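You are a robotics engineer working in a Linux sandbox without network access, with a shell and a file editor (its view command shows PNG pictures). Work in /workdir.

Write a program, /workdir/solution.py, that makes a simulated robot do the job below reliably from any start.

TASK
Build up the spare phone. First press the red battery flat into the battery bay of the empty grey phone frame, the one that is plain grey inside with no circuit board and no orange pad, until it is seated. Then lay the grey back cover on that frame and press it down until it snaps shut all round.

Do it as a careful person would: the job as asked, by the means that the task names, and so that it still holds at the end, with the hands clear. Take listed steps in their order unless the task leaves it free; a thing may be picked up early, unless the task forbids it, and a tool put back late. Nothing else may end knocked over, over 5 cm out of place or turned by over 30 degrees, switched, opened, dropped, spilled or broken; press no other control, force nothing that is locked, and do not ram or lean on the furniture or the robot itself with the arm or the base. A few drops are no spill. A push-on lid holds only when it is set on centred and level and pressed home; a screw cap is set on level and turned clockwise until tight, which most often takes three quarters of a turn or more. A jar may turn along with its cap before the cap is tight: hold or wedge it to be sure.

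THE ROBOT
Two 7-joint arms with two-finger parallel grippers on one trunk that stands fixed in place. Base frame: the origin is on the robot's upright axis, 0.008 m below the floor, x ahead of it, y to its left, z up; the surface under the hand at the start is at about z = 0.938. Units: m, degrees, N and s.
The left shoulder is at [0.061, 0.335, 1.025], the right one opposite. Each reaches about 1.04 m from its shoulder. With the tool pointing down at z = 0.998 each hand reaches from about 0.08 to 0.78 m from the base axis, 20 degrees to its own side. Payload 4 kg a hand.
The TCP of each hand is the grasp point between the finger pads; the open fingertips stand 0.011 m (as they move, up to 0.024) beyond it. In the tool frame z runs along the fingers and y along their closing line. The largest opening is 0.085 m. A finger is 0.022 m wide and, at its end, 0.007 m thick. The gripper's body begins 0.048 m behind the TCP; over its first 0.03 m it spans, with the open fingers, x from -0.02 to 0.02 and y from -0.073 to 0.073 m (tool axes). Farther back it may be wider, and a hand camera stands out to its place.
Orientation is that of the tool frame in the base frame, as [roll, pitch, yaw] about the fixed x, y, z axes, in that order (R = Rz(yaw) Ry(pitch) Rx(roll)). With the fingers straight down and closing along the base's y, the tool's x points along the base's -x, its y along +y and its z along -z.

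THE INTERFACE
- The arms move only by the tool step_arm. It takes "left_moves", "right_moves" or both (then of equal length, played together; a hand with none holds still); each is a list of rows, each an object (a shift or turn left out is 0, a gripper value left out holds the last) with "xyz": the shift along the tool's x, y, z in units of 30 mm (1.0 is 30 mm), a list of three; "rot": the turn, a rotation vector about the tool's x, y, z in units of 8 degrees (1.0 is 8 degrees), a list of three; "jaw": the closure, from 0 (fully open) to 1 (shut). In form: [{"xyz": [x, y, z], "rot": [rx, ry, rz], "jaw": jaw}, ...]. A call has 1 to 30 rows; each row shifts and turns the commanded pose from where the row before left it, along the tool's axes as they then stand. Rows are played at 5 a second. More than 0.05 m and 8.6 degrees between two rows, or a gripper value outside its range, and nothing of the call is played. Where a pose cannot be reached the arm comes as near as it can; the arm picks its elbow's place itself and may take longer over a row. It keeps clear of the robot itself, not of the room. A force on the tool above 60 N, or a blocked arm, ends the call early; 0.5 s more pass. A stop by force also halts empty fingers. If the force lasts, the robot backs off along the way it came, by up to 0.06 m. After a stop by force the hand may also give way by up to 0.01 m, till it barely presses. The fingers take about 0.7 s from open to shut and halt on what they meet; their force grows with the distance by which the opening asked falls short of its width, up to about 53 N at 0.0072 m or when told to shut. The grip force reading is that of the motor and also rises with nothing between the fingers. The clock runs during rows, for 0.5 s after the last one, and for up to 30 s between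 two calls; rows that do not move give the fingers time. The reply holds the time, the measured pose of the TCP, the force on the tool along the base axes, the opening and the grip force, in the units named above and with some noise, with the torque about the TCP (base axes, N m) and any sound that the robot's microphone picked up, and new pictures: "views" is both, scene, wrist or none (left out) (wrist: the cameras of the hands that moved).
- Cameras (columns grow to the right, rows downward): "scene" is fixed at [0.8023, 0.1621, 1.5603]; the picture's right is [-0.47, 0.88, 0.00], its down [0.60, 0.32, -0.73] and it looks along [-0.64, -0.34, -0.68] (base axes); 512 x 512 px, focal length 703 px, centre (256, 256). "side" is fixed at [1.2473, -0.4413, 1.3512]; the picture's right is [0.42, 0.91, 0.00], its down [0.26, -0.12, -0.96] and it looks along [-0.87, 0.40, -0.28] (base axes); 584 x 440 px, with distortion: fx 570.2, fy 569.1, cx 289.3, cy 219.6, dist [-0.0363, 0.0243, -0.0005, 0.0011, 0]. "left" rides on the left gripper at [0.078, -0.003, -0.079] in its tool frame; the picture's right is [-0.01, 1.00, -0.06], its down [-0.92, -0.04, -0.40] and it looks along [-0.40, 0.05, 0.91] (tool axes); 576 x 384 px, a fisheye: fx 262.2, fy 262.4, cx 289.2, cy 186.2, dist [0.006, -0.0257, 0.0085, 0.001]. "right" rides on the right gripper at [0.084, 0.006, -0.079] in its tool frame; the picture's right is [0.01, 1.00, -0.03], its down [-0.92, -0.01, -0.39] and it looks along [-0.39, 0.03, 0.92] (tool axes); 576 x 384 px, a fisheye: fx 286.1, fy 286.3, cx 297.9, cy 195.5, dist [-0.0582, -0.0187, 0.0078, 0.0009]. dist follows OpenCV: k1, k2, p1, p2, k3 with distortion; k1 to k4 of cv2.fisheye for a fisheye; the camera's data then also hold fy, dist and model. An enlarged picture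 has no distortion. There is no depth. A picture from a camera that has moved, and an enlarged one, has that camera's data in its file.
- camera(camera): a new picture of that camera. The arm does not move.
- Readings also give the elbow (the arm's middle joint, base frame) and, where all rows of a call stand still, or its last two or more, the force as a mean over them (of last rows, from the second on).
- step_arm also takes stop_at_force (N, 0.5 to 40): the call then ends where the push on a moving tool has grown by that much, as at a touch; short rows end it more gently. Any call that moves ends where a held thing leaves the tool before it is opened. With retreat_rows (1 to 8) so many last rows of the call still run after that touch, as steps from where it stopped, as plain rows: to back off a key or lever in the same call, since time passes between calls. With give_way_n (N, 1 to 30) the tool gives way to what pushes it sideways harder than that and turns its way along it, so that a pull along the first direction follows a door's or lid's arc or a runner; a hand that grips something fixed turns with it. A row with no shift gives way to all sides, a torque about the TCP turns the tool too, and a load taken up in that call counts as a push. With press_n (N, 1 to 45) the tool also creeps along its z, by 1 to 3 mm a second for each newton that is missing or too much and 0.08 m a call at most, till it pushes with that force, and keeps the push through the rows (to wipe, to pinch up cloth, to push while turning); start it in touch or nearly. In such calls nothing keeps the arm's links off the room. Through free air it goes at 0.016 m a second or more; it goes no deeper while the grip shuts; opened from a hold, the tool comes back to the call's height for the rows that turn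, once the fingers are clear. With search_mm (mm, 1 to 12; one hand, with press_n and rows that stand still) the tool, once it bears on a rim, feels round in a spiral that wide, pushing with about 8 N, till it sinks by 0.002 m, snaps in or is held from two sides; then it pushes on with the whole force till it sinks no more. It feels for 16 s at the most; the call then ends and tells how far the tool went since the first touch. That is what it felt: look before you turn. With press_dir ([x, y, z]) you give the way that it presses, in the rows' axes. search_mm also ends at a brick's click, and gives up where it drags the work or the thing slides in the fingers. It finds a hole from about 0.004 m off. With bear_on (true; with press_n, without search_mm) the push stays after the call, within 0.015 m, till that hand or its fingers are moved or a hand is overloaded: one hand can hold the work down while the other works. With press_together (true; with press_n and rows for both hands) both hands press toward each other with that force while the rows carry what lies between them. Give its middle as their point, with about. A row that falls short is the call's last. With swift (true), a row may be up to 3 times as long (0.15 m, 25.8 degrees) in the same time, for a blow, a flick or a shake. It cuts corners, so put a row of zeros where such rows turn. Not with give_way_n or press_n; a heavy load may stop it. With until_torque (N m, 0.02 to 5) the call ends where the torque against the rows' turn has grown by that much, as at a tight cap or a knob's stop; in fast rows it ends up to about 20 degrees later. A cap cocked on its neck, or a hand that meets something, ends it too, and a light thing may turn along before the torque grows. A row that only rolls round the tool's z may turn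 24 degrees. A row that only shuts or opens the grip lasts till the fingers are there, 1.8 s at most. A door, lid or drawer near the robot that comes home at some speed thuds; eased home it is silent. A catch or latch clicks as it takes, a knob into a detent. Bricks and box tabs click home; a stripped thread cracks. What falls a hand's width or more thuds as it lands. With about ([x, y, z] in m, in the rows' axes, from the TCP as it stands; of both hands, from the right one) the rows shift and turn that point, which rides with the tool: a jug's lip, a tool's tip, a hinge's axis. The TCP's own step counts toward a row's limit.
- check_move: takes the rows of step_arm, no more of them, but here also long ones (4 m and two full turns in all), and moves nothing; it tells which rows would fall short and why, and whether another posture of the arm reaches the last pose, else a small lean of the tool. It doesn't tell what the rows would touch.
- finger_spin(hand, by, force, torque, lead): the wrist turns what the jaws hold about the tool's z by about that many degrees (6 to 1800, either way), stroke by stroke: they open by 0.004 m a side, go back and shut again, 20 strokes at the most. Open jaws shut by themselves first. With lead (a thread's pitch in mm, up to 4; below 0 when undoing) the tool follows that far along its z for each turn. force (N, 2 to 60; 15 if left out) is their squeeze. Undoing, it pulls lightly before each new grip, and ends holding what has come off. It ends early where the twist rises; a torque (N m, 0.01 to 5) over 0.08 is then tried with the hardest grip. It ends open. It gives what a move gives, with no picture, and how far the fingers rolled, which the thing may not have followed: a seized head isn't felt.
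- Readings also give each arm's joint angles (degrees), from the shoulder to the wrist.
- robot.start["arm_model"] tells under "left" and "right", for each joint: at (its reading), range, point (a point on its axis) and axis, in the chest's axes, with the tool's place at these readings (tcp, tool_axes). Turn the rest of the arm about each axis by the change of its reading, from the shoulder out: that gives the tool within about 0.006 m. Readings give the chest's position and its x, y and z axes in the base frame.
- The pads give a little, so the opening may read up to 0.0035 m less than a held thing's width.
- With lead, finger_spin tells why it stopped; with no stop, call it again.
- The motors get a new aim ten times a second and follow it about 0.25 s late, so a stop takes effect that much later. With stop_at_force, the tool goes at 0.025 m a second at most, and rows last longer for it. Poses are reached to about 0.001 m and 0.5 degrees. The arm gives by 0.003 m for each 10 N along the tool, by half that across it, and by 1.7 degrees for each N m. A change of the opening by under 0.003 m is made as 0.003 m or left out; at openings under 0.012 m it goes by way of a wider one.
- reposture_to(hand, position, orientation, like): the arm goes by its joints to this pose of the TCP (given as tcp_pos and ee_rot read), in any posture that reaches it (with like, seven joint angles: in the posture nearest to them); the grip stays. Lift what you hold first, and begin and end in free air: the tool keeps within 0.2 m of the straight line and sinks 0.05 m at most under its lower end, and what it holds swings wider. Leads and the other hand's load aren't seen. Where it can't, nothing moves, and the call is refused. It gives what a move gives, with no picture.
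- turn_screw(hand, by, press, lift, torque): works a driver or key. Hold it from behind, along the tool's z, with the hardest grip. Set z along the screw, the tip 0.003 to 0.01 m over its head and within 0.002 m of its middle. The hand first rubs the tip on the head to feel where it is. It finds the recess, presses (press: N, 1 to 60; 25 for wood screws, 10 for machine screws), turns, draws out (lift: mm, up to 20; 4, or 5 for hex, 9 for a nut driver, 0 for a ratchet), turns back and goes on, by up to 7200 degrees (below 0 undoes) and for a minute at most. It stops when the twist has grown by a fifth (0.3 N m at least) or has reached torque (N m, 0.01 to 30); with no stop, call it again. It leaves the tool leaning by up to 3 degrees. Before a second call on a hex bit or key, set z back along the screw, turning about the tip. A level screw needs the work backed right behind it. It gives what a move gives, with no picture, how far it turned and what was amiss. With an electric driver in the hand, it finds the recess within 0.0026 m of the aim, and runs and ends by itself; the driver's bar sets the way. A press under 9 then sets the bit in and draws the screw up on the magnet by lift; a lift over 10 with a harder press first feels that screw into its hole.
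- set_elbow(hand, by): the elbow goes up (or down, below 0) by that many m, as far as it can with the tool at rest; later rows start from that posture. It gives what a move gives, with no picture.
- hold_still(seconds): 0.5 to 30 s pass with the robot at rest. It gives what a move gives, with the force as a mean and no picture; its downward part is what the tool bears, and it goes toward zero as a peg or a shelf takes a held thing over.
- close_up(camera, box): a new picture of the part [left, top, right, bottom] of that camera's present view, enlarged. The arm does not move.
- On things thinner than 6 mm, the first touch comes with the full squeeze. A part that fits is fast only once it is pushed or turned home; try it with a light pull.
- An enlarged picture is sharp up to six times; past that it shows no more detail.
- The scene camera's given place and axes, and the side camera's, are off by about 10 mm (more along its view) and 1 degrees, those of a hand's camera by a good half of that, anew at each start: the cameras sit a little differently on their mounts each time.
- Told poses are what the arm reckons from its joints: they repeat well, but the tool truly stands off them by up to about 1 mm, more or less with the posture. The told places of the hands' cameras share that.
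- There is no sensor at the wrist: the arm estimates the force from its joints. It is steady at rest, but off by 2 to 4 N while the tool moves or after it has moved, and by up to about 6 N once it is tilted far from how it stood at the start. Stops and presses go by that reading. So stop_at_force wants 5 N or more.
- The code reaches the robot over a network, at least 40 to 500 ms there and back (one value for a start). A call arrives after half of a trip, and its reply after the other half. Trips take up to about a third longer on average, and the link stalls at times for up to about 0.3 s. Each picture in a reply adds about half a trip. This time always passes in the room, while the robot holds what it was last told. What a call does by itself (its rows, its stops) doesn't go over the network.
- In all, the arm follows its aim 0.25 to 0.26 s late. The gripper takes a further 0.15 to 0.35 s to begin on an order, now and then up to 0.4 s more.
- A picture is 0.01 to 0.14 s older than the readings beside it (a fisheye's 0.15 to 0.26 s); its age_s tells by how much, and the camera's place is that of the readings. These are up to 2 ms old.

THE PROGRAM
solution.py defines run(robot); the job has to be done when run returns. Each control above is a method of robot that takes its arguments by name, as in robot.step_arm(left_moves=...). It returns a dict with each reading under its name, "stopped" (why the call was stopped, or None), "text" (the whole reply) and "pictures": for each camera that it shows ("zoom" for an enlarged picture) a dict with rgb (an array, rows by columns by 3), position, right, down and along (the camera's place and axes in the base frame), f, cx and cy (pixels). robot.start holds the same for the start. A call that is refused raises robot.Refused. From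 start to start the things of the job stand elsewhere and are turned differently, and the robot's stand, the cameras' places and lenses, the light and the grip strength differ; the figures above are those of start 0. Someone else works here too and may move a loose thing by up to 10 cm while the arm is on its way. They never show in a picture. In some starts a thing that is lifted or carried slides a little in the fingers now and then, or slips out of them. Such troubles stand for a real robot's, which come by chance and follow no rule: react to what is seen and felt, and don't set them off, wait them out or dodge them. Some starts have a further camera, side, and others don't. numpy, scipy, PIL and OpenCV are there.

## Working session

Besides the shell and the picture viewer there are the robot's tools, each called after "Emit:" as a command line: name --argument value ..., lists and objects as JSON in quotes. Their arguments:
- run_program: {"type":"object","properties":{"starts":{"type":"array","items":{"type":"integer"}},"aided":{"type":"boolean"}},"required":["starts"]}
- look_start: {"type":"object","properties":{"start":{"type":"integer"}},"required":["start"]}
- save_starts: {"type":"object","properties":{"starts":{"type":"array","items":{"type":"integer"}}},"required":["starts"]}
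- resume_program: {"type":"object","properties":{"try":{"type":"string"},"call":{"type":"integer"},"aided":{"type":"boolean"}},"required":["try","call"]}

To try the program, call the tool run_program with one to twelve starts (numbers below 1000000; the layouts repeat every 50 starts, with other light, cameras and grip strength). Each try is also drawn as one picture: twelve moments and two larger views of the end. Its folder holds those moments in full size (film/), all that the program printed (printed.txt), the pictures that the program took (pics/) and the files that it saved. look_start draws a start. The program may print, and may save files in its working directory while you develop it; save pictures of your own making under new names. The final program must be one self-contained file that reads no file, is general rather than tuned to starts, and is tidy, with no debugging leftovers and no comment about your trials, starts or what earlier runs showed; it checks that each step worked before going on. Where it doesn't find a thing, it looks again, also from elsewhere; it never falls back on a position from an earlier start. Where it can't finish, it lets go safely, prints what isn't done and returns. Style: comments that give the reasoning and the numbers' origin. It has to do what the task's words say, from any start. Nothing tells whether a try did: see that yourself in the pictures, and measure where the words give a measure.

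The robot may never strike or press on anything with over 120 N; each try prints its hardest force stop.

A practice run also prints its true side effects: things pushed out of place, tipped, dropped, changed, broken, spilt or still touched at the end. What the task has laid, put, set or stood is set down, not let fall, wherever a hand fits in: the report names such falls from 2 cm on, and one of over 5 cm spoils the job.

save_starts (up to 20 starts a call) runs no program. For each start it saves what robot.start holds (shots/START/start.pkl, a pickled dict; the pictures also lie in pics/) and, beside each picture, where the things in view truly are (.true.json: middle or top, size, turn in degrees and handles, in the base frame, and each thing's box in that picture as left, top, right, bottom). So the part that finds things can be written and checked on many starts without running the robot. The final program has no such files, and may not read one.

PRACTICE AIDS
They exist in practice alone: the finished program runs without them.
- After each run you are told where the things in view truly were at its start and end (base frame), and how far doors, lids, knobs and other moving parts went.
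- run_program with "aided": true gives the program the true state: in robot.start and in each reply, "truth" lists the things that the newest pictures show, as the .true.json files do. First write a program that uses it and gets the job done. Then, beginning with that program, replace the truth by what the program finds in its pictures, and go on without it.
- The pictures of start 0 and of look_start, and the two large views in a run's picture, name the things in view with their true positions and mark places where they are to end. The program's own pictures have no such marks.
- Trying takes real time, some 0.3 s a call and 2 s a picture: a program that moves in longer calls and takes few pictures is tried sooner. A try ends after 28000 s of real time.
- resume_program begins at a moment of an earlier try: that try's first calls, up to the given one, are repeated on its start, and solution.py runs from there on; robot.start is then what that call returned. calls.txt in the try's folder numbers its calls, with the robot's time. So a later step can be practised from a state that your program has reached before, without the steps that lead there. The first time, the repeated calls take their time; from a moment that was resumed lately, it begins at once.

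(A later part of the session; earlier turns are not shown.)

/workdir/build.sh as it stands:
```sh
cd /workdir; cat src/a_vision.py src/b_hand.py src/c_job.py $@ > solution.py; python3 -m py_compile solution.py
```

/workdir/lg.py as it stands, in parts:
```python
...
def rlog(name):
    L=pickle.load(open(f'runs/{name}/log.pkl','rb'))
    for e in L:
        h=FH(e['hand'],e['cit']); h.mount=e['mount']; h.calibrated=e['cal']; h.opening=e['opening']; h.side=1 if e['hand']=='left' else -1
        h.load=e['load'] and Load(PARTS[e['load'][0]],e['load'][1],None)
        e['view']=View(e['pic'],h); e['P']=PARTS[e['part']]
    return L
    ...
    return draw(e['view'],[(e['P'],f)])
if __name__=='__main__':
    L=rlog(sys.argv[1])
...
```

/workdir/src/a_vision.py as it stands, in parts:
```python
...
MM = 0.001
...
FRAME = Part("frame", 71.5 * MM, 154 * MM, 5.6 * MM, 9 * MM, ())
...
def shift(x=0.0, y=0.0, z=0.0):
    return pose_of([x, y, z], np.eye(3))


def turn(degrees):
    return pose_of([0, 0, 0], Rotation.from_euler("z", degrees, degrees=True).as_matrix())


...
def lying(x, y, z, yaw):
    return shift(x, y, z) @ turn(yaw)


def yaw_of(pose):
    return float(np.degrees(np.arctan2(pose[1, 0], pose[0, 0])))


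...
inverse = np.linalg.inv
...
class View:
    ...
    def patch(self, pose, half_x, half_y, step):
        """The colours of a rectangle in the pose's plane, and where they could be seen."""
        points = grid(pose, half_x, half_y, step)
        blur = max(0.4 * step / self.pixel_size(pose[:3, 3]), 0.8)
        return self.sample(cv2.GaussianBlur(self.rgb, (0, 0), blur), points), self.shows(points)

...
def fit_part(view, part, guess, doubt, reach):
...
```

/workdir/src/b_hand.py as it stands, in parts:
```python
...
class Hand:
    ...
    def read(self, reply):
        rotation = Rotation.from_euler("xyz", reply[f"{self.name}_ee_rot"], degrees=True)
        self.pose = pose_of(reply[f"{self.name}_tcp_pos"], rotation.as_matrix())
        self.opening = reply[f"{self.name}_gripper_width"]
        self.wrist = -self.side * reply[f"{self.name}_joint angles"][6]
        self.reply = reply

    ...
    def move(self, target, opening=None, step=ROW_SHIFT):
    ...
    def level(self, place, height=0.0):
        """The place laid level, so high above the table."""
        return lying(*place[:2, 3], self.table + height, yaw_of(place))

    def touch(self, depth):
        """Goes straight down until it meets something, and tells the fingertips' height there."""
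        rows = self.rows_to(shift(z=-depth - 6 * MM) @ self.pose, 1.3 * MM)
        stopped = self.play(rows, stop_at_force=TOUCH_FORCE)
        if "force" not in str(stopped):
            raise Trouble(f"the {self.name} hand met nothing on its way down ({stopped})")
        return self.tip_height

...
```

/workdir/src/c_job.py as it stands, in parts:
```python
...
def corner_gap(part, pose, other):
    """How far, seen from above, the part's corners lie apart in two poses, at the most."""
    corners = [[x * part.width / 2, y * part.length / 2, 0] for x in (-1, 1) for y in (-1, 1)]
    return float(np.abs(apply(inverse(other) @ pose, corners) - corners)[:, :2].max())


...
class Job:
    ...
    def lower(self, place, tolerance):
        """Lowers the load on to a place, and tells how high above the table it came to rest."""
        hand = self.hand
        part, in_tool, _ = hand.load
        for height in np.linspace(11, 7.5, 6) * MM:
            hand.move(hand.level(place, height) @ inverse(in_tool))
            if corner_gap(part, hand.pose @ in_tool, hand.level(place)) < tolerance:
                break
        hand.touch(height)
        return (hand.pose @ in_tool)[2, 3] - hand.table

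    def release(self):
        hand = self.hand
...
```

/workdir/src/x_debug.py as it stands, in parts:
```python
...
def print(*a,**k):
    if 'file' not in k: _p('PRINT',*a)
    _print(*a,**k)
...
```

View /workdir/runs/017_start0/film.png

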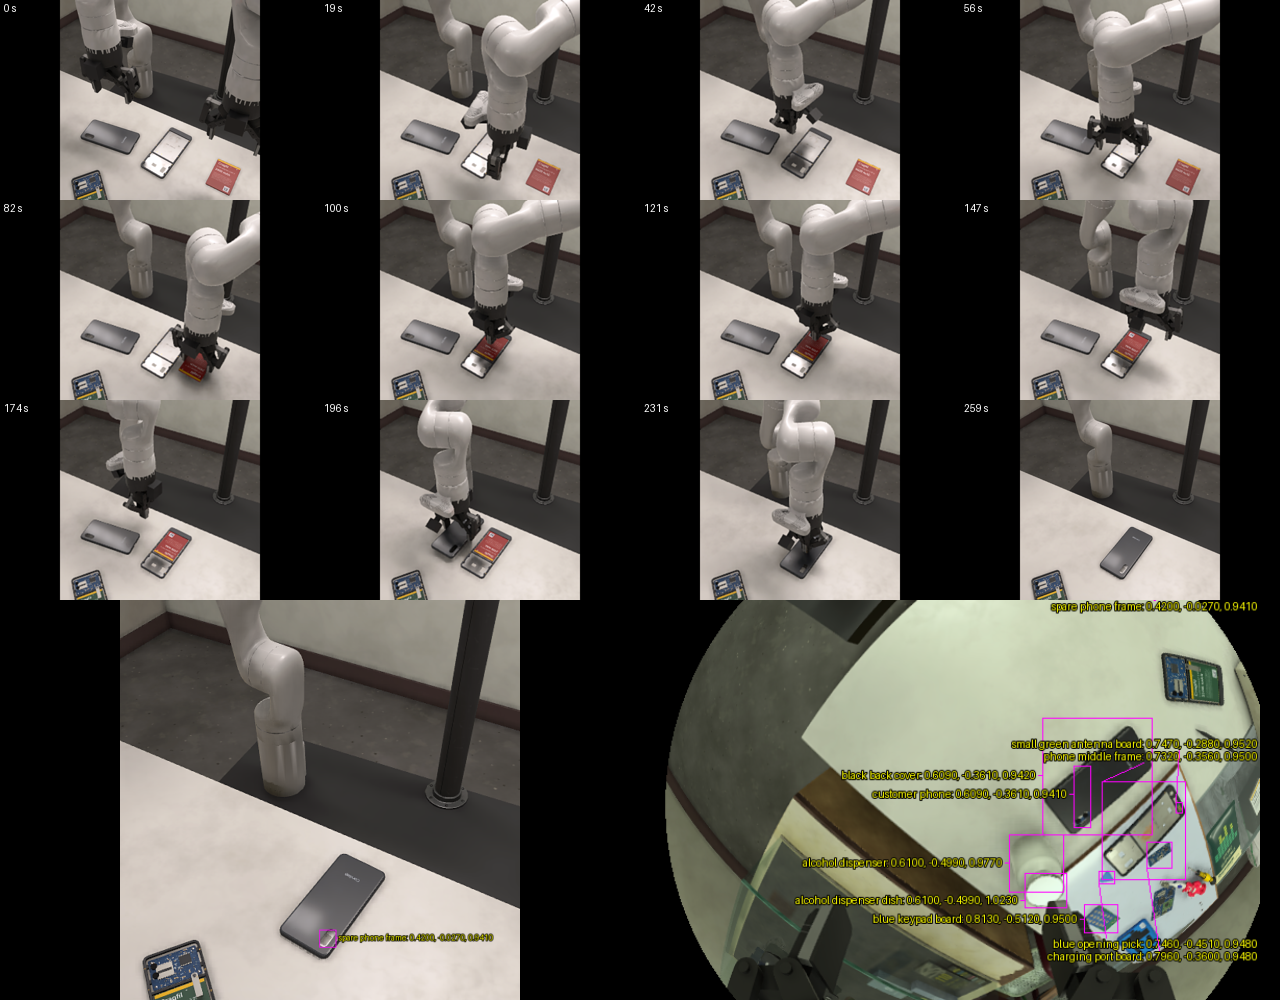

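```bash
cd /workdir && python3 - <<'E'
s=open('src/c_job.py').read()
a=s.index('        for height in np.linspace(11, 7.5, 6)'); b=s.index('        hand.touch(height)\n')
s=s[:a]+'''        for height in np.linspace(11, 7.5, 6) * MM:
            error = inverse(hand.level(place)) @ hand.pose @ in_tool
            kept = 0.4 * (np.linalg.norm(error[:2, 3]) < 1 * MM)
            aim = hand.level(place, height) @ lying(*kept * error[:2, 3], 0, kept * yaw_of(error))
            hand.move(aim @ inverse(in_tool))
            if corner_gap(part, hand.pose @ in_tool, hand.level(place)) < tolerance:
                break
'''+s[b:]
open('src/c_job.py','w').write(s)
E
sh build.sh src/x_debug.py; grep -E "aim|landed|feel|PRINT|snap|mount" runs/017_start1/dbg.txt | cut -c1-150
```

```text
  29.6 PRINT Looking again: the frame was moved while the camera was being checked.
  85.3 mount [-2.48  1.53 -2.51] [-0.02 -0.55 -0.39] ([517.84 16.57 923.30 y81.42 t0.00] 0.09)
 110.1       aim err 0.43 -0.52 11.41 yaw 0.22
 112.7       landed 0.22 -0.45 5.61 yaw 0.22
 128.3 feel  [538.12 13.62 927.42 y82.23 t1.46] -> 6.70
 131.0    #74 step_arm 20 [0.539, 0.0133, 0.9525] [-3.7, 1.8, 20.1] 0.0 [37.5, 39.8, 8.3, 66.3, -5.5, 73.8, -22.1] ['heard: snap']
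 138.2 feel  [538.12 13.62 927.42 y82.23 t1.46] -> 5.60
 144.2 feel  [560.87 10.51 926.87 y82.23 t1.46] -> 5.60
 150.3 feel  [515.38 16.73 927.97 y82.23 t1.46] -> 5.70
 152.1 PRINT The battery is pressed home.
 198.4 mount [ 1.45  3.09 -1.23] [-0.48 -0.19 -0.39] ([518.29 18.10 923.00 y81.62 t0.00] 0.04)
 226.5       aim err 0.27 0.03 11.39 yaw -0.42
 227.9       aim err 0.12 0.38 10.39 yaw 0.08
 229.2       aim err 0.11 0.28 9.19 yaw 0.08
 230.5       aim err -0.82 -0.84 9.09 yaw 0.08
 231.9       aim err 0.52 0.37 7.99 yaw 0.08
 233.3       aim err 0.17 0.08 7.49 yaw 0.08
 235.3       landed 0.17 -0.26 5.79 yaw 0.08
 242.7       aim err 0.52 -0.51 12.19 yaw -0.12
 244.0       aim err -0.53 0.57 9.99 yaw 0.28
 245.4       aim err -0.02 -0.28 9.49 yaw -0.22
 246.7       aim err -0.02 -0.28 9.59 yaw -0.22
 248.0       aim err -0.08 0.11 7.29 yaw 0.28
 249.4       aim err -0.09 0.21 7.19 yaw 0.28
 252.6    #136 step_arm  [0.5176, 0.0177, 0.9378] [2.8, -0.3, 0.6] 0.0756 [56.6, 44.2, 39.8, 68.4, -27.3, 76.1, -27.2] ['heard: snap']
 252.6       landed -0.36 0.22 0.19 yaw -0.02
 267.2 feel  [517.41 18.18 923.25 y81.65 t0.12] -> 7.60
 275.4 feel  [517.41 18.18 923.25 y81.65 t0.12] -> 7.40
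 281.4 feel  [561.19 11.76 923.27 y81.65 t0.12] -> 7.50
 287.6 feel  [473.64 24.60 923.22 y81.65 t0.12] -> 7.60
 289.3 PRINT The cover is pressed home.
```

Emit:
run_program --starts '[2,4,3,12]'

```text
start 2: the program ran to its end; ended at 290 s after 150 calls; force stops 0; side effects: none; picture: runs/018_start2/film.png
truly, at the start (base frame, m): spare phone frame middle [0.488, -0.079, 0.93], turned 113.0 degrees; red phone battery middle [0.532, 0.081, 0.929], turned 85.0 degrees; grey back cover middle [0.527, -0.242, 0.931], turned -165.0 degrees; scrap shield can middle [0.681, 0.0, 0.936], turned -151.0 degrees; scrap shield can middle [0.691, 0.017, 0.936], turned 89.0 degrees; steel scrap dish middle [0.691, 0.006, 0.937], turned 89.0 degrees; scrap shield can middle [0.7, 0.0, 0.936], turned -31.0 degrees; corroded green board middle [0.709, 0.198, 0.929], turned 162.0 degrees; battery bracket middle [0.683, -0.187, 0.934], turned to 0.0 degrees (shut 0.0, open 95.0); cleaner start button middle [0.794, 0.151, 1.001], slid to -0.0 (shut 0.0, open 0.003); black phone under repair middle [0.705, -0.18, 0.931], turned 168.0 degrees; green phone battery middle [0.709, -0.161, 0.931], turned 168.0 degrees; phone power key middle [0.648, -0.408, 0.931], slid to -0.0 (shut 0.0, open 0.001); hot plate dial middle [0.793, -0.022, 0.985], turned to 0.0 degrees (shut 0.0, open 90.0); black back cover middle [0.689, -0.396, 0.931], turned 168.0 degrees; customer phone middle [0.689, -0.396, 0.93], turned 168.0 degrees
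truly, at the end (base frame, m): spare phone frame middle [0.558, -0.045, 0.93], turned 113.0 degrees; alcohol dispenser dish middle [0.695, -0.567, 1.013], slid to -0.0 (shut 0.0, open 0.005); alcohol dispenser middle [0.695, -0.567, 0.967], turned 107.0 degrees; black back cover middle [0.689, -0.396, 0.931], turned 168.0 degrees; customer phone middle [0.689, -0.396, 0.93], turned 168.0 degrees
truly, parts that move: battery bracket turns from 0 (shut) to 95 (open) degrees: 0 at the start, 0 to 0 on the way, 0 at the end; cleaner start button slides from 0 (shut) to 3 (open) mm: -0 at the start, -0 to -0 on the way, -0 at the end; phone power key slides from 0 (shut) to 1 (open) mm: -0 at the start, -0 to -0 on the way, -0 at the end; hot plate dial turns from 0 (shut) to 90 (open) degrees: 0 at the start, 0 to 0 on the way, 0 at the end; alcohol dispenser dish slides from 0 (shut) to 5 (open) mm: -0 at the start, -0 to -0 on the way, -0 at the end; cleaner lid turns from 0 (shut) to 100 (open) degrees: -0 at the start, -0 to -0 on the way, -0 at the end
Looking again: the battery slipped out of the fingers.
The battery is pressed home.
Looking again: the cover slipped out of the fingers.
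The cover is pressed home.

start 4: the program ran to its end; ended at 156 s after 98 calls; force stops 0; side effects: none; picture: runs/018_start4/film.png
truly, at the start (base frame, m): spare phone frame middle [0.404, -0.061, 0.924], turned 167.0 degrees; red phone battery middle [0.483, 0.094, 0.923], turned 80.0 degrees; grey back cover middle [0.488, -0.242, 0.925], turned -166.0 degrees; scrap shield can middle [0.634, 0.099, 0.929], turned -127.0 degrees; scrap shield can middle [0.636, 0.118, 0.929], turned 113.0 degrees; steel scrap dish middle [0.64, 0.108, 0.931], turned 113.0 degrees; scrap shield can middle [0.651, 0.106, 0.929], turned -7.0 degrees; corroded green board middle [0.668, 0.203, 0.922], turned 172.0 degrees; cleaner start button middle [0.747, 0.168, 0.994], slid to -0.0 (shut 0.0, open 0.003); battery bracket middle [0.654, -0.181, 0.928], turned to 0.0 degrees (shut 0.0, open 95.0); green phone battery middle [0.652, -0.144, 0.925], turned -144.0 degrees; black phone under repair middle [0.664, -0.161, 0.925], turned -144.0 degrees
truly, at the end (base frame, m): spare phone frame middle [0.457, -0.041, 0.924], turned 168.0 degrees; alcohol dispenser dish middle [0.612, -0.539, 1.007], slid to -0.0 (shut 0.0, open 0.005); alcohol dispenser middle [0.612, -0.539, 0.96], turned 113.0 degrees; black back cover middle [0.656, -0.391, 0.925], turned -172.0 degrees; customer phone middle [0.656, -0.391, 0.924], turned -172.0 degrees; grey back cover middle [0.488, -0.242, 0.925], turned -166.0 degrees; phone middle frame middle [0.788, -0.384, 0.933], turned -179.0 degrees; blue opening pick middle [0.804, -0.479, 0.931], turned 108.0 degrees; corroded green board middle [0.668, 0.203, 0.922], turned 172.0 degrees; battery bracket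 middle [0.654, -0.181, 0.928], turned to 0.0 degrees (shut 0.0, open 95.0)
truly, parts that move: cleaner start button slides from 0 (shut) to 3 (open) mm: -0 at the start, -0 to -0 on the way, -0 at the end; battery bracket turns from 0 (shut) to 95 (open) degrees: 0 at the start, 0 to 0 on the way, 0 at the end; hot plate dial turns from 0 (shut) to 90 (open) degrees: 0 at the start, 0 to 0 on the way, 0 at the end; alcohol dispenser dish slides from 0 (shut) to 5 (open) mm: -0 at the start, -0 to -0 on the way, -0 at the end
Looking again: the frame is no longer where it was.
Looking again: the frame is no longer where it was.
Looking again: the frame is no longer where it was.
Looking again: the frame is no longer where it was.
Not done: the battery is not pressed home.
Not done: the cover is not pressed home.

start 3: the program ran to its end; ended at 288 s after 182 calls; force stops 0; side effects: none; picture: runs/018_start3/film.png
truly, at the start (base frame, m): spare phone frame middle [0.545, 0.176, 0.935], turned 15.0 degrees; grey back cover middle [0.475, -0.122, 0.936], turned -165.0 degrees; red phone battery middle [0.442, 0.198, 0.934], turned 88.0 degrees; battery bracket middle [0.647, -0.009, 0.939], turned to 0.0 degrees (shut 0.0, open 95.0); black phone under repair middle [0.669, -0.015, 0.936], turned 135.0 degrees; green phone battery middle [0.683, 0.0, 0.936], turned 135.0 degrees; black back cover middle [0.671, -0.245, 0.936], turned 171.0 degrees; customer phone middle [0.671, -0.245, 0.935], turned 171.0 degrees; scrap shield can middle [0.628, 0.201, 0.94], turned -142.0 degrees; scrap shield can middle [0.635, 0.219, 0.94], turned 98.0 degrees; steel scrap dish middle [0.637, 0.208, 0.942], turned 98.0 degrees; corroded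 green board middle [0.619, 0.345, 0.933], turned 176.0 degrees; scrap shield can middle [0.647, 0.204, 0.94], turned -22.0 degrees; black spudger middle [0.767, -0.044, 0.934], turned 145.0 degrees; hot plate dial middle [0.73, 0.141, 0.99], turned to 0.0 degrees (shut 0.0, open 90.0); cleaner start button middle [0.711, 0.312, 1.005], slid to -0.0 (shut 0.0, open 0.003)
truly, at the end (base frame, m): spare phone frame middle [0.547, 0.175, 0.935], turned 15.0 degrees; alcohol dispenser dish middle [0.657, -0.435, 1.018], slid to -0.0 (shut 0.0, open 0.005); alcohol dispenser middle [0.657, -0.435, 0.971], turned 85.0 degrees; corroded green board middle [0.619, 0.345, 0.933], turned 176.0 degrees; cleaner start button middle [0.711, 0.312, 1.005], slid to -0.0 (shut 0.0, open 0.003); scrap shield can middle [0.635, 0.219, 0.94], turned 98.0 degrees; grey back cover middle [0.547, 0.175, 0.936], turned 15.0 degrees; black back cover middle [0.671, -0.245, 0.936], turned 171.0 degrees; customer phone middle [0.671, -0.245, 0.935], turned 171.0 degrees; scrap shield can middle [0.628, 0.201, 0.94], turned -142.0 degrees; steel scrap dish middle [0.637, 0.208, 0.942], turned 98.0 degrees; scrap shield can middle [0.647, 0.204, 0.94], turned -22.0 degrees; red phone battery middle [0.552, 0.156, 0.936], turned 15.0 degrees; cleaner lid middle [0.822, 0.357, 1.028], turned to -0.0 degrees (shut 0.0, open 100.0); ultrasonic cleaner middle [0.797, 0.356, 0.978], turned -88.0 degrees
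truly, parts that move: battery bracket turns from 0 (shut) to 95 (open) degrees: 0 at the start, 0 to 0 on the way, 0 at the end; hot plate dial turns from 0 (shut) to 90 (open) degrees: 0 at the start, 0 to 0 on the way, 0 at the end; cleaner start button slides from 0 (shut) to 3 (open) mm: -0 at the start, -0 to -0 on the way, -0 at the end; alcohol dispenser dish slides from 0 (shut) to 5 (open) mm: -0 at the start, -0 to -0 on the way, -0 at the end; cleaner lid turns from 0 (shut) to 100 (open) degrees: -0 at the start, -0 to -0 on the way, -0 at the end; curing lamp button slides from 0 (shut) to 3 (open) mm: -0 at the start, -0 to -0 on the way, -0 at the end
Looking again: the battery slipped out of the fingers.
Looking again: the battery slipped out of the fingers.
Looking again: the battery slipped out of the fingers.
The battery is pressed home.
Looking again: the cover slipped out of the fingers.
The cover is pressed home.

start 12: the program ran to its end; ended at 195 s after 135 calls; force stops 0; side effects: none; picture: runs/018_start12/film.png
truly, at the start (base frame, m): spare phone frame middle [0.572, 0.218, 0.939], turned -1.0 degrees; grey back cover middle [0.551, -0.159, 0.939], turned 168.0 degrees; red phone battery middle [0.483, 0.18, 0.938], turned 108.0 degrees; battery bracket middle [0.7, -0.067, 0.943], turned to 0.0 degrees (shut 0.0, open 95.0); green phone battery middle [0.688, -0.032, 0.94], turned -127.0 degrees; black phone under repair middle [0.703, -0.044, 0.939], turned -127.0 degrees; black back cover middle [0.739, -0.267, 0.94], turned -169.0 degrees; customer phone middle [0.739, -0.267, 0.939], turned -169.0 degrees; corroded green board middle [0.654, 0.316, 0.937], turned -178.0 degrees; scrap shield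 can middle [0.663, 0.181, 0.944], turned -143.0 degrees; scrap shield can middle [0.67, 0.198, 0.944], turned 97.0 degrees; steel scrap dish middle [0.672, 0.187, 0.945], turned 97.0 degrees; scrap shield can middle [0.682, 0.183, 0.944], turned -23.0 degrees; cleaner start button middle [0.736, 0.29, 1.009], slid to -0.0 (shut 0.0, open 0.003); alcohol dispenser dish middle [0.726, -0.438, 1.021], slid to -0.0 (shut 0.0, open 0.005); hot plate dial middle [0.768, 0.121, 0.994], turned to 0.0 degrees (shut 0.0, open 90.0)
truly, at the end (base frame, m): spare phone frame middle [0.572, 0.218, 0.939], turned -1.0 degrees; alcohol dispenser dish middle [0.726, -0.438, 1.021], slid to -0.0 (shut 0.0, open 0.005); alcohol dispenser middle [0.726, -0.438, 0.975], turned 87.0 degrees; corroded green board middle [0.654, 0.316, 0.937], turned -178.0 degrees; cleaner start button middle [0.736, 0.29, 1.009], slid to -0.0 (shut 0.0, open 0.003); red phone battery middle [0.571, 0.198, 0.94], turned 0.0 degrees; grey back cover middle [0.551, -0.159, 0.939], turned 168.0 degrees; scrap shield can middle [0.67, 0.198, 0.944], turned 97.0 degrees; black back cover middle [0.739, -0.267, 0.94], turned -169.0 degrees; customer phone middle [0.739, -0.267, 0.939], turned -169.0 degrees; soldering iron lead middle [0.657, 0.759, 0.94]; scrap shield can middle [0.663, 0.181, 0.944], turned -143.0 degrees; steel scrap dish middle [0.672, 0.187, 0.945], turned 97.0 degrees; cleaner lid middle [0.844, 0.343, 1.031], turned to -0.0 degrees (shut 0.0, open 100.0)
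truly, parts that move: battery bracket turns from 0 (shut) to 95 (open) degrees: 0 at the start, 0 to 0 on the way, 0 at the end; cleaner start button slides from 0 (shut) to 3 (open) mm: -0 at the start, -0 to -0 on the way, -0 at the end; alcohol dispenser dish slides from 0 (shut) to 5 (open) mm: -0 at the start, -0 to -0 on the way, -0 at the end; hot plate dial turns from 0 (shut) to 90 (open) degrees: 0 at the start, 0 to 0 on the way, 0 at the end; cleaner lid turns from 0 (shut) to 100 (open) degrees: -0 at the start, -0 to -0 on the way, -0 at the end; curing lamp button slides from 0 (shut) to 3 (open) mm: -0 at the start, -0 to -0 on the way, -0 at the end; curing lamp tray slides from 0 (shut) to 175 (open) mm: 0 at the start, 0 to 0 on the way, 0 at the end; phone power key slides from 0 (shut) to 1 (open) mm: -0 at the start, -0 to -0 on the way, -0 at the end
The battery is pressed home.
Looking again: the cover is no longer where it was.
Looking again: the cover is no longer where it was.
Looking again: the cover is no longer where it was.
Looking again: the cover is no longer where it was.
Not done: the cover is not pressed home.
```

```bash
cd /workdir && for n in 2 3; do echo == $n; grep -E "aim|landed|feel|PRINT|snap|mount|check_load|room|left the" runs/018_start$n/dbg.txt | cut -c1-130; done; echo; sed -n 1,32p runs/018_start4/dbg.txt | cut -c1-150; echo; grep -A22 "battery is pressed" runs/018_start12/dbg.txt | cut -c1-150
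```

```text
== 2
  56.6 mount [ 4.74  5.06 -0.11] [ 0.48 -0.99 -0.22] ([555.91 -45.33 927.30 y112.98 t0.00] 0.07)
  76.3    #41 step_arm  [0.5208, 0.0351, 0.9603] [0.6, 0.3, -2.2] 0.058 [41.7, 36.4, 16.9, 72.1, -10.2, 73.0, -47.8] ['stopped in 
  76.3 PRINT Looking again: the battery slipped out of the fingers.
 105.7 check_load change [-0.26 -0.63  0.08] [ 0.23  0.08 -0.04]
 107.5       aim err -0.53 0.02 11.05 yaw -0.14
 110.2       landed -0.70 0.00 5.85 yaw -0.14
 125.9 feel  [574.43 -38.71 931.36 y112.94 t0.42] -> 7.00
 128.7    #73 step_arm 20 [0.5748, -0.0393, 0.9565] [-3.0, 1.9, 20.2] 0.0 [40.7, 48.8, 14.2, 48.3, -11.0, 82.9, -53.0] ['heard: sn
 136.6 feel  [574.43 -38.71 931.36 y112.94 t0.42] -> 5.70
 143.0 feel  [595.58 -29.76 931.19 y112.94 t0.42] -> 5.80
 149.7 feel  [553.29 -47.66 931.52 y112.94 t0.42] -> 5.70
 151.5 PRINT The battery is pressed home.
 198.6 mount [ 6.88  1.9  -0.94] [ 0.58 -0.22 -0.08] ([556.54 -46.93 927.70 y112.76 t0.00] 0.08)
 227.9 check_load change [ 0.13  0.19 -0.79] [0.11 0.04 0.01]
 229.7       aim err -0.06 0.11 11.22 yaw 0.12
 231.8    #120 step_arm  [0.5573, -0.0465, 0.9504] [2.5, -1.6, 1.6] 0.072 [40.6, 40.8, 22.5, 66.6, -15.2, 75.4, 3.6] ['stopped in 
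 231.8 PRINT Looking again: the cover slipped out of the fingers.
 248.8 feel  [556.61 -46.68 929.24 y112.73 t0.25] -> 8.50
 258.4 feel  [556.61 -46.68 929.24 y112.73 t0.25] -> 8.70
 261.1    #136 step_arm 36 [0.5585, -0.0458, 0.9583] [-4.8, -5.5, 36.4] 0.0 [39.8, 39.9, 20.9, 66.7, -14.2, 74.9, 2.5] ['heard: sn
 268.4 feel  [556.61 -46.68 929.24 y112.73 t0.25] -> 7.40
 274.8 feel  [597.41 -29.58 929.04 y112.73 t0.25] -> 7.40
 280.9 feel  [515.81 -63.77 929.43 y112.73 t0.25] -> 7.50
 282.7 PRINT The cover is pressed home.
== 3
  45.9 mount [-1.46  1.93 -6.64] [-0.48  0.08  0.19] ([544.41 176.03 931.80 y14.58 t0.00] 0.03)
  66.6    #38 step_arm  [0.4491, 0.1771, 0.9645] [-0.8, 0.1, 0.1] 0.0573 [38.0, 20.1, 22.5, 98.9, -8.2, 62.8, 22.7] ['stopped in r
  66.6 PRINT Looking again: the battery slipped out of the fingers.
  78.3 room [ 8 12 17 21 22 22 22 22 22 22 22 22 22 22 22 22 22 22 22 22 22]
  90.0    #55 step_arm  [0.4526, 0.1701, 0.9647] [-0.5, -0.9, -0.9] 0.0573 [35.4, 20.4, 18.2, 97.9, -7.0, 62.8, 33.9] ['stopped in
  90.0 PRINT Looking again: the battery slipped out of the fingers.
 101.2 room [ 5  8 11 14 16 19 22 22 22 22 22 22 22 22 22 21 21  9  9  9  9]
 113.2    #72 step_arm  [0.4565, 0.1624, 0.9646] [0.8, -0.4, 0.2] 0.0573 [31.5, 21.0, 12.1, 96.4, -4.8, 63.2, 45.3] ['stopped in r
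 113.2 PRINT Looking again: the battery slipped out of the fingers.
 123.7 room [ 6  7  9 11 12 13 15 17 18 19 21 22 21 21 21 21 21 21 21 21 21]
 137.9 check_load change [-0.21  0.33 -0.15] [ 0.38  0.1  -0.14]
 139.2       aim err -0.62 0.26 11.32 yaw -0.08
 141.7       landed -0.29 -0.03 5.32 yaw -0.08
 155.1 feel  [548.98 156.84 935.65 y14.73 t0.39] -> 6.70
 157.7    #104 step_arm 20 [0.5503, 0.1563, 0.9609] [-4.4, 0.1, 20.1] 0.0 [23.0, 31.9, 6.1, 79.1, -3.6, 68.5, 58.8] ['heard: snap'
 163.8 feel  [548.98 156.84 935.65 y14.73 t0.39] -> 5.70
 169.1 feel  [554.81 134.64 935.55 y14.73 t0.39] -> 5.70
 174.5 feel  [543.14 179.05 935.75 y14.73 t0.39] -> 5.90
 176.0 PRINT The battery is pressed home.
 202.6    #126 step_arm  [0.4582, 0.0896, 0.9615] [2.1, -1.9, -1.8] 0.0718 [55.0, 27.7, 36.1, 91.0, -17.2, 66.7, -79.2] ['stopped 
 202.6 PRINT Looking again: the cover slipped out of the fingers.
 232.0 check_load change [-0.13 -0.43  0.67] [-0.16 -0.28  0.02]
 233.3       aim err -0.06 -0.11 11.08 yaw 0.06
 235.7       landed 0.13 0.06 5.68 yaw 0.16
 240.4 check_load change [-0.04  0.02  0.  ] [ 0.03 -0.14  0.  ]
 241.9       aim err 0.50 -0.61 11.38 yaw -0.14
 243.0       aim err 0.43 -0.46 10.08 yaw -0.14
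 244.2       aim err -0.53 0.27 9.98 yaw -0.04
 245.3       aim err 0.36 -0.37 8.48 yaw -0.14
 246.4       aim err 0.45 -0.39 8.38 yaw -0.14
 247.6       aim err -0.41 0.25 7.38 yaw 0.46
 250.2       landed -0.41 -0.04 1.58 yaw 0.36
 263.0 feel  [545.74 175.02 933.29 y15.21 t0.30] -> 8.60
 265.5    #169 step_arm 20 [0.5463, 0.1752, 0.9626] [-3.7, -0.3, 19.1] 0.0 [19.0, 30.7, 2.5, 80.6, -1.4, 68.2, 58.6] ['heard: snap
 271.6 feel  [545.74 175.02 933.29 y15.21 t0.30] -> 7.40
 276.8 feel  [557.34 132.33 933.15 y15.21 t0.30] -> 7.50
 282.2 feel  [534.13 217.71 933.43 y15.21 t0.30] -> 7.50
 283.7 PRINT The cover is pressed home.

   0.0 > survey 
   4.0    #2 reposture_to  [0.4508, -0.1498, 1.203] [0.3, -0.8, 1.7] 0.0852 [22.4, 17.9, -3.4, 56.0, 1.0, 106.2, 150.2] []
   5.5 sight  left frame [397.20 -47.90 938.00 y168.00 t0.00] -> Fit(1.00 [399.65 -57.39 922.56 y166.52 t0.61])
   5.5 sight  left battery [474.70 97.10 938.00 y78.00 t0.00] -> Fit(1.00 [481.19 96.44 920.89 y79.13 t1.06])
   5.5 sight  right cover [486.00 -242.70 924.38 y15.00 t0.00] -> Fit(1.00 [485.27 -240.07 930.11 y-165.65 t0.54])
   5.5 hole_detail view [485.27 -240.07 930.11 y-165.65 t0.54] -> 33.67
   5.5 > call_up  (left -90) frame
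  15.5 sight  left frame [399.65 -57.39 922.56 y166.52 t0.61] -> Fit(1.00 [403.47 -58.47 921.23 y166.58 t0.50])
  19.5    not recognised: log 4
  19.5 sight  left frame [403.47 -58.47 921.23 y166.58 t0.50] -> None
  19.5 sight  left frame [453.47 -40.97 923.38 y168.00 t0.00] -> Fit(1.00 [453.12 -39.77 921.58 y167.35 t0.50])
  23.5 sight  left frame [453.12 -39.77 921.58 y167.35 t0.50] -> Fit(1.00 [452.88 -39.78 921.80 y167.34 t0.43])
  27.4    not recognised: log 7
  27.4 sight  left frame [452.88 -39.78 921.80 y167.34 t0.43] -> None
  27.4    not recognised: log 8
  27.4 sight  left frame [457.88 -42.28 925.83 y168.00 t0.00] -> None
  27.4    not recognised: log 9
  27.4 sight  left frame [475.38 42.72 925.83 y168.00 t0.00] -> None
  27.4    not recognised: log 10
  27.4 sight  left frame [482.88 20.22 956.25 y171.00 t0.00] -> None
  27.4    not recognised: log 11
  27.4 sight  left frame [470.38 -22.28 950.17 y165.00 t0.00] -> None
  27.4    not recognised: log 12
  27.4 sight  left frame [425.38 5.22 919.75 y81.00 t0.00] -> None
  27.4    not recognised: log 13
  27.4 sight  left frame [527.88 -147.28 956.25 y108.00 t0.00] -> None
  27.4 PRINT Looking again: the frame is no longer where it was.
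  27.4 > survey 
  42.3 sight  left frame [452.10 -36.20 924.32 y168.00 t0.00] -> Fit(1.00 [452.98 -38.58 921.13 y167.30 t0.43])
  42.3 sight  left battery [474.60 98.80 938.00 y78.00 t0.00] -> Fit(1.00 [480.95 96.80 921.26 y79.16 t1.07])
  42.3 sight  right cover [486.00 -243.00 924.35 y15.00 t0.00] -> Fit(1.00 [485.65 -240.05 930.03 y-165.68 t0.51])
  42.3 > call_up  (left -90) frame

 113.2 PRINT The battery is pressed home.
 113.2 > call_up  (right -90) cover
 120.2 sight  right cover [552.99 -157.89 931.66 y168.05 t0.47] -> Fit(1.00 [553.15 -158.25 931.28 y168.10 t0.25])
 123.5    not recognised: log 14
 123.5 sight  right cover [553.15 -158.25 931.28 y168.10 t0.25] -> None
 123.5    not recognised: log 15
 123.5 sight  right cover [550.65 -160.75 932.59 y171.00 t0.00] -> None
 123.5    not recognised: log 16
 123.5 sight  right cover [540.65 -195.75 943.41 y168.00 t0.00] -> None
 123.5    not recognised: log 17
 123.5 sight  right cover [553.15 -140.75 954.22 y171.00 t0.00] -> None
 123.5    not recognised: log 18
 123.5 sight  right cover [545.65 -215.75 921.78 y168.00 t0.00] -> None
 123.5    not recognised: log 19
 123.5 sight  right cover [593.15 -165.75 943.41 y78.00 t0.00] -> None
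 123.5    not recognised: log 20
 123.5 sight  right cover [585.65 -188.25 954.22 y78.00 t0.00] -> None
 123.5 PRINT Looking again: the cover is no longer where it was.
 123.5 > survey 
 133.7 sight  left frame [570.17 217.15 935.80 y0.00 t0.00] -> Fit(1.00 [571.69 217.57 935.81 y-0.54 t0.14])
 133.7 sight  right cover [553.20 -159.10 924.42 y168.00 t0.00] -> Fit(1.00 [552.82 -157.64 931.49 y168.03 t0.45])
 133.7 > call_up  (right -90) cover
 141.7 sight  right cover [552.82 -157.64 931.49 y168.03 t0.45] -> Fit(1.00 [553.21 -158.42 931.26 y168.13 t0.25])
```

```bash
cd /workdir && python3 lg.py 018_start4 7 && cp /tmp/m.png /tmp/m1.png && python3 lg.py 018_start12 14 && python3 -c "
import cv2,numpy as np
a=cv2.imread('/tmp/m1.png');b=cv2.imread('/tmp/m.png');cv2.imwrite('/tmp/m.png',np.hstack([a,b]))"
```

```text
  unrecognised; plain fit 1.0 [454.37 -43.63 921.36 y167.30 t0.38] [1.0868057608604431, 0.7758339246114095] 0.00011625203441060219
  unrecognised; plain fit 0.0 [553.33 -158.29 932.28 y168.25 t0.27] [-0.41473954916000366, -0.00035334378480911255] 0.00013243279035889287
```

View /tmp/m.png

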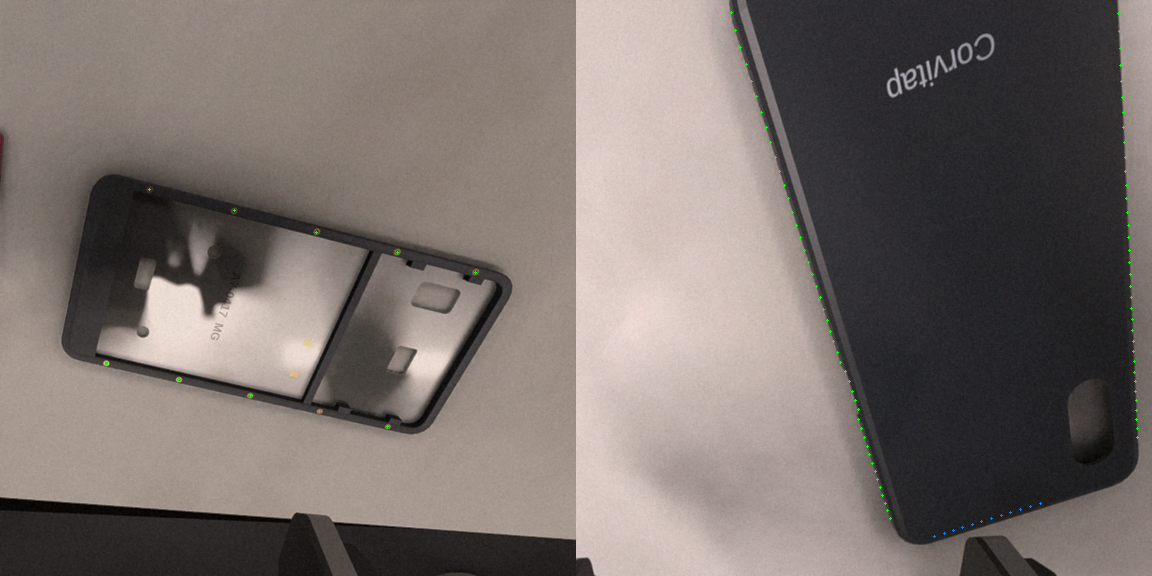

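```bash
cd /workdir && awk '$1>203' runs/018_start3/dbg.txt | cut -c1-170 | head -36; awk '$1>198 && $1<260' runs/017_start1/dbg.txt | grep -v aim | cut -c1-170
```

```text
 207.5 sight  left cover [458.26 89.60 946.91 y-25.90 t0.22] -> Fit(1.00 [460.57 63.26 934.88 y-43.12 t1.79])
 209.3 sight  left cover [460.57 63.26 934.88 y-43.12 t1.79] -> Fit(1.00 [460.08 62.95 934.77 y-43.05 t1.97])
 209.3 > call_up  (left -90) frame
 215.0 sight  left cover [460.08 62.95 934.77 y-43.05 t1.97] -> Fit(1.00 [460.70 63.51 934.98 y-43.03 t2.10])
 215.0 rests_in_seat  cover -> False
 215.0 > pick  cover None
 216.3 sight  left cover [460.70 63.51 934.98 y-43.03 t2.10] -> Fit(1.00 [460.81 63.59 934.92 y-43.06 t2.10])
 223.2 touch 1.05
 227.6 > lay  cover None
 227.6 > look_past_load 
 227.6 > carry  [452.98 151.35 931.50 y14.64 t0.05]
 230.2 sight  left frame [545.38 175.48 931.57 y14.64 t0.05] -> Fit(1.00 [545.62 175.38 931.50 y14.56 t0.08])
 230.2 > carry  [545.62 175.38 931.50 y14.56 t0.08]
 232.0 check_load change [-0.13 -0.43  0.67] [-0.16 -0.28  0.02]
 233.3       aim err -0.06 -0.11 11.08 yaw 0.06
 235.7       landed 0.13 0.06 5.68 yaw 0.16
 235.7 lower  [545.62 175.38 931.50 y14.56 t0.08] 0.25 -> 5.68
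 236.8 > look_past_load 
 236.8 > carry  [453.18 151.37 931.61 y14.56 t0.08]
 238.6 sight  left frame [545.62 175.38 931.50 y14.56 t0.08] -> Fit(1.00 [545.88 175.72 931.34 y14.77 t0.15])
 238.6 > carry  [545.88 175.72 931.34 y14.77 t0.15]
 240.4 check_load change [-0.04  0.02  0.  ] [ 0.03 -0.14  0.  ]
 241.9       aim err 0.50 -0.61 11.38 yaw -0.14
 243.0       aim err 0.43 -0.46 10.08 yaw -0.14
 244.2       aim err -0.53 0.27 9.98 yaw -0.04
 245.3       aim err 0.36 -0.37 8.48 yaw -0.14
 246.4       aim err 0.45 -0.39 8.38 yaw -0.14
 247.6       aim err -0.41 0.25 7.38 yaw 0.46
 250.2       landed -0.41 -0.04 1.58 yaw 0.36
 250.2 lower  [545.88 175.72 931.34 y14.77 t0.15] 0.25 -> 1.58
 250.2 > release 
 255.2 sight  left cover [545.50 175.57 933.38 y15.12 t0.24] -> Fit(1.00 [545.74 175.02 933.29 y15.21 t0.30])
 263.0 feel  [545.74 175.02 933.29 y15.21 t0.30] -> 8.60
 263.0 rests_in_seat  cover -> True
 263.0 > press  cover
 265.5    #169 step_arm 20 [0.5463, 0.1752, 0.9626] [-3.7, -0.3, 19.1] 0.0 [19.0, 30.7, 2.5, 80.6, -1.4, 68.2, 58.6] ['heard: snap']
 198.4 mount [ 1.45  3.09 -1.23] [-0.48 -0.19 -0.39] ([518.29 18.10 923.00 y81.62 t0.00] 0.04)
 201.8 sight  right frame [518.29 18.10 923.00 y81.62 t0.00] -> Fit(1.00 [518.31 17.85 922.85 y81.60 t0.03])
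 201.8 > pick  cover Fit(1.00 [518.31 17.85 922.85 y81.60 t0.03])
 206.2 sight  right cover [508.77 -157.42 919.34 y-169.19 t0.67] -> Fit(1.00 [513.83 -158.95 923.27 y-168.92 t0.12])
 213.5 touch 0.59
 218.4 > lay  cover Fit(1.00 [518.31 17.85 922.85 y81.60 t0.03])
 218.4 > look_past_load 
 218.4 > carry  [504.36 -76.62 922.82 y81.60 t0.03]
 222.4 sight  right frame [518.31 17.85 922.85 y81.60 t0.03] -> Fit(1.00 [517.73 17.71 923.41 y81.61 t0.15])
 222.4 > carry  [518.31 17.85 922.85 y81.60 t0.03]
 224.8 check_load change [-0.38 -0.17 -0.02] [ 0.26  0.1  -0.02]
 235.3       landed 0.17 -0.26 5.79 yaw 0.08
 235.3 lower  [518.31 17.85 922.85 y81.60 t0.03] 0.25 -> 5.79
 236.6 > look_past_load 
 236.6 > carry  [504.36 -76.62 922.82 y81.60 t0.03]
 238.6 sight  right frame [518.31 17.85 922.85 y81.60 t0.03] -> Fit(1.00 [518.07 17.69 923.04 y81.60 t0.14])
 238.6 > carry  [518.07 17.69 923.04 y81.60 t0.14]
 240.9 check_load change [ 0.03 -0.    0.  ] [ 0.18  0.04 -0.  ]
 252.6    #136 step_arm  [0.5176, 0.0177, 0.9378] [2.8, -0.3, 0.6] 0.0756 [56.6, 44.2, 39.8, 68.4, -27.3, 76.1, -27.2] ['heard: snap']
 252.6       landed -0.36 0.22 0.19 yaw -0.02
 252.6 lower  [518.07 17.69 923.04 y81.60 t0.14] 0.25 -> 0.19
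 252.6 > release 
 258.3 sight  right cover [517.80 17.36 923.19 y81.58 t0.15] -> Fit(1.00 [517.41 18.18 923.25 y81.65 t0.12])
```

```bash
cd /workdir && cat > t20.py <<'E'
exec(open('lg.py').read().split("if __name__")[0])
def feats(view,pose):
    out=[]
    for y in (24.5 * MM, -63 * MM):
        rgb, shown = view.patch(pose @ shift(0, y, 4.5 * MM), 26 * MM, 4 * MM, 0.5 * MM)
        grey = np.log(rgb.mean(axis=2)+0.1)[:, shown.all(axis=0)]
        if grey.shape[1] > 30 and np.mean(rgb[..., 0] > 1.25 * rgb[..., 2]) < 0.55:
            d=grey[2:] - grey[:-2]
            out.append(np.abs(np.median(d, axis=1)).max())
        else: out.append(np.nan)
    return out
R=[]
for name in sorted(os.path.basename(os.path.dirname(p)) for p in glob.glob('runs/01[5-9]*/log.pkl')):
    for i,e in enumerate(rlog(name)):
        if e['part']!='frame' or (name.startswith('016') and i>40): continue
        pose=e['pose']
        if pose is None:
            f=fit_part(e['view'],FRAME,e['guess'],e['doubts'][0],2.5*MM)
            if f.support<0.9 or abs(yaw_of(e['guess'])-round(yaw_of(e['guess'])))<1e-6: continue
            pose=f.pose
        R.append((name,i,*feats(e['view'],pose),*feats(e['view'],pose@turn(180))))
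A=np.array([r[2:] for r in R]); print(len(A))
np.set_printoptions(precision=3)
print(np.nanpercentile(A,[0,2,10,50,90,98,100],axis=0))
E
sed -i '1i import os' t20.py; python3 t20.py
```

```text
118
[[0.173 0.064 0.004 0.002]
 [0.257 0.168 0.005 0.003]
 [0.332 0.251 0.006 0.004]
 [0.609 0.542 0.017 0.013]
 [0.974 0.984 0.031 0.044]
 [1.107 1.467 0.048 0.108]
 [1.285 1.476 0.063 0.161]]
```

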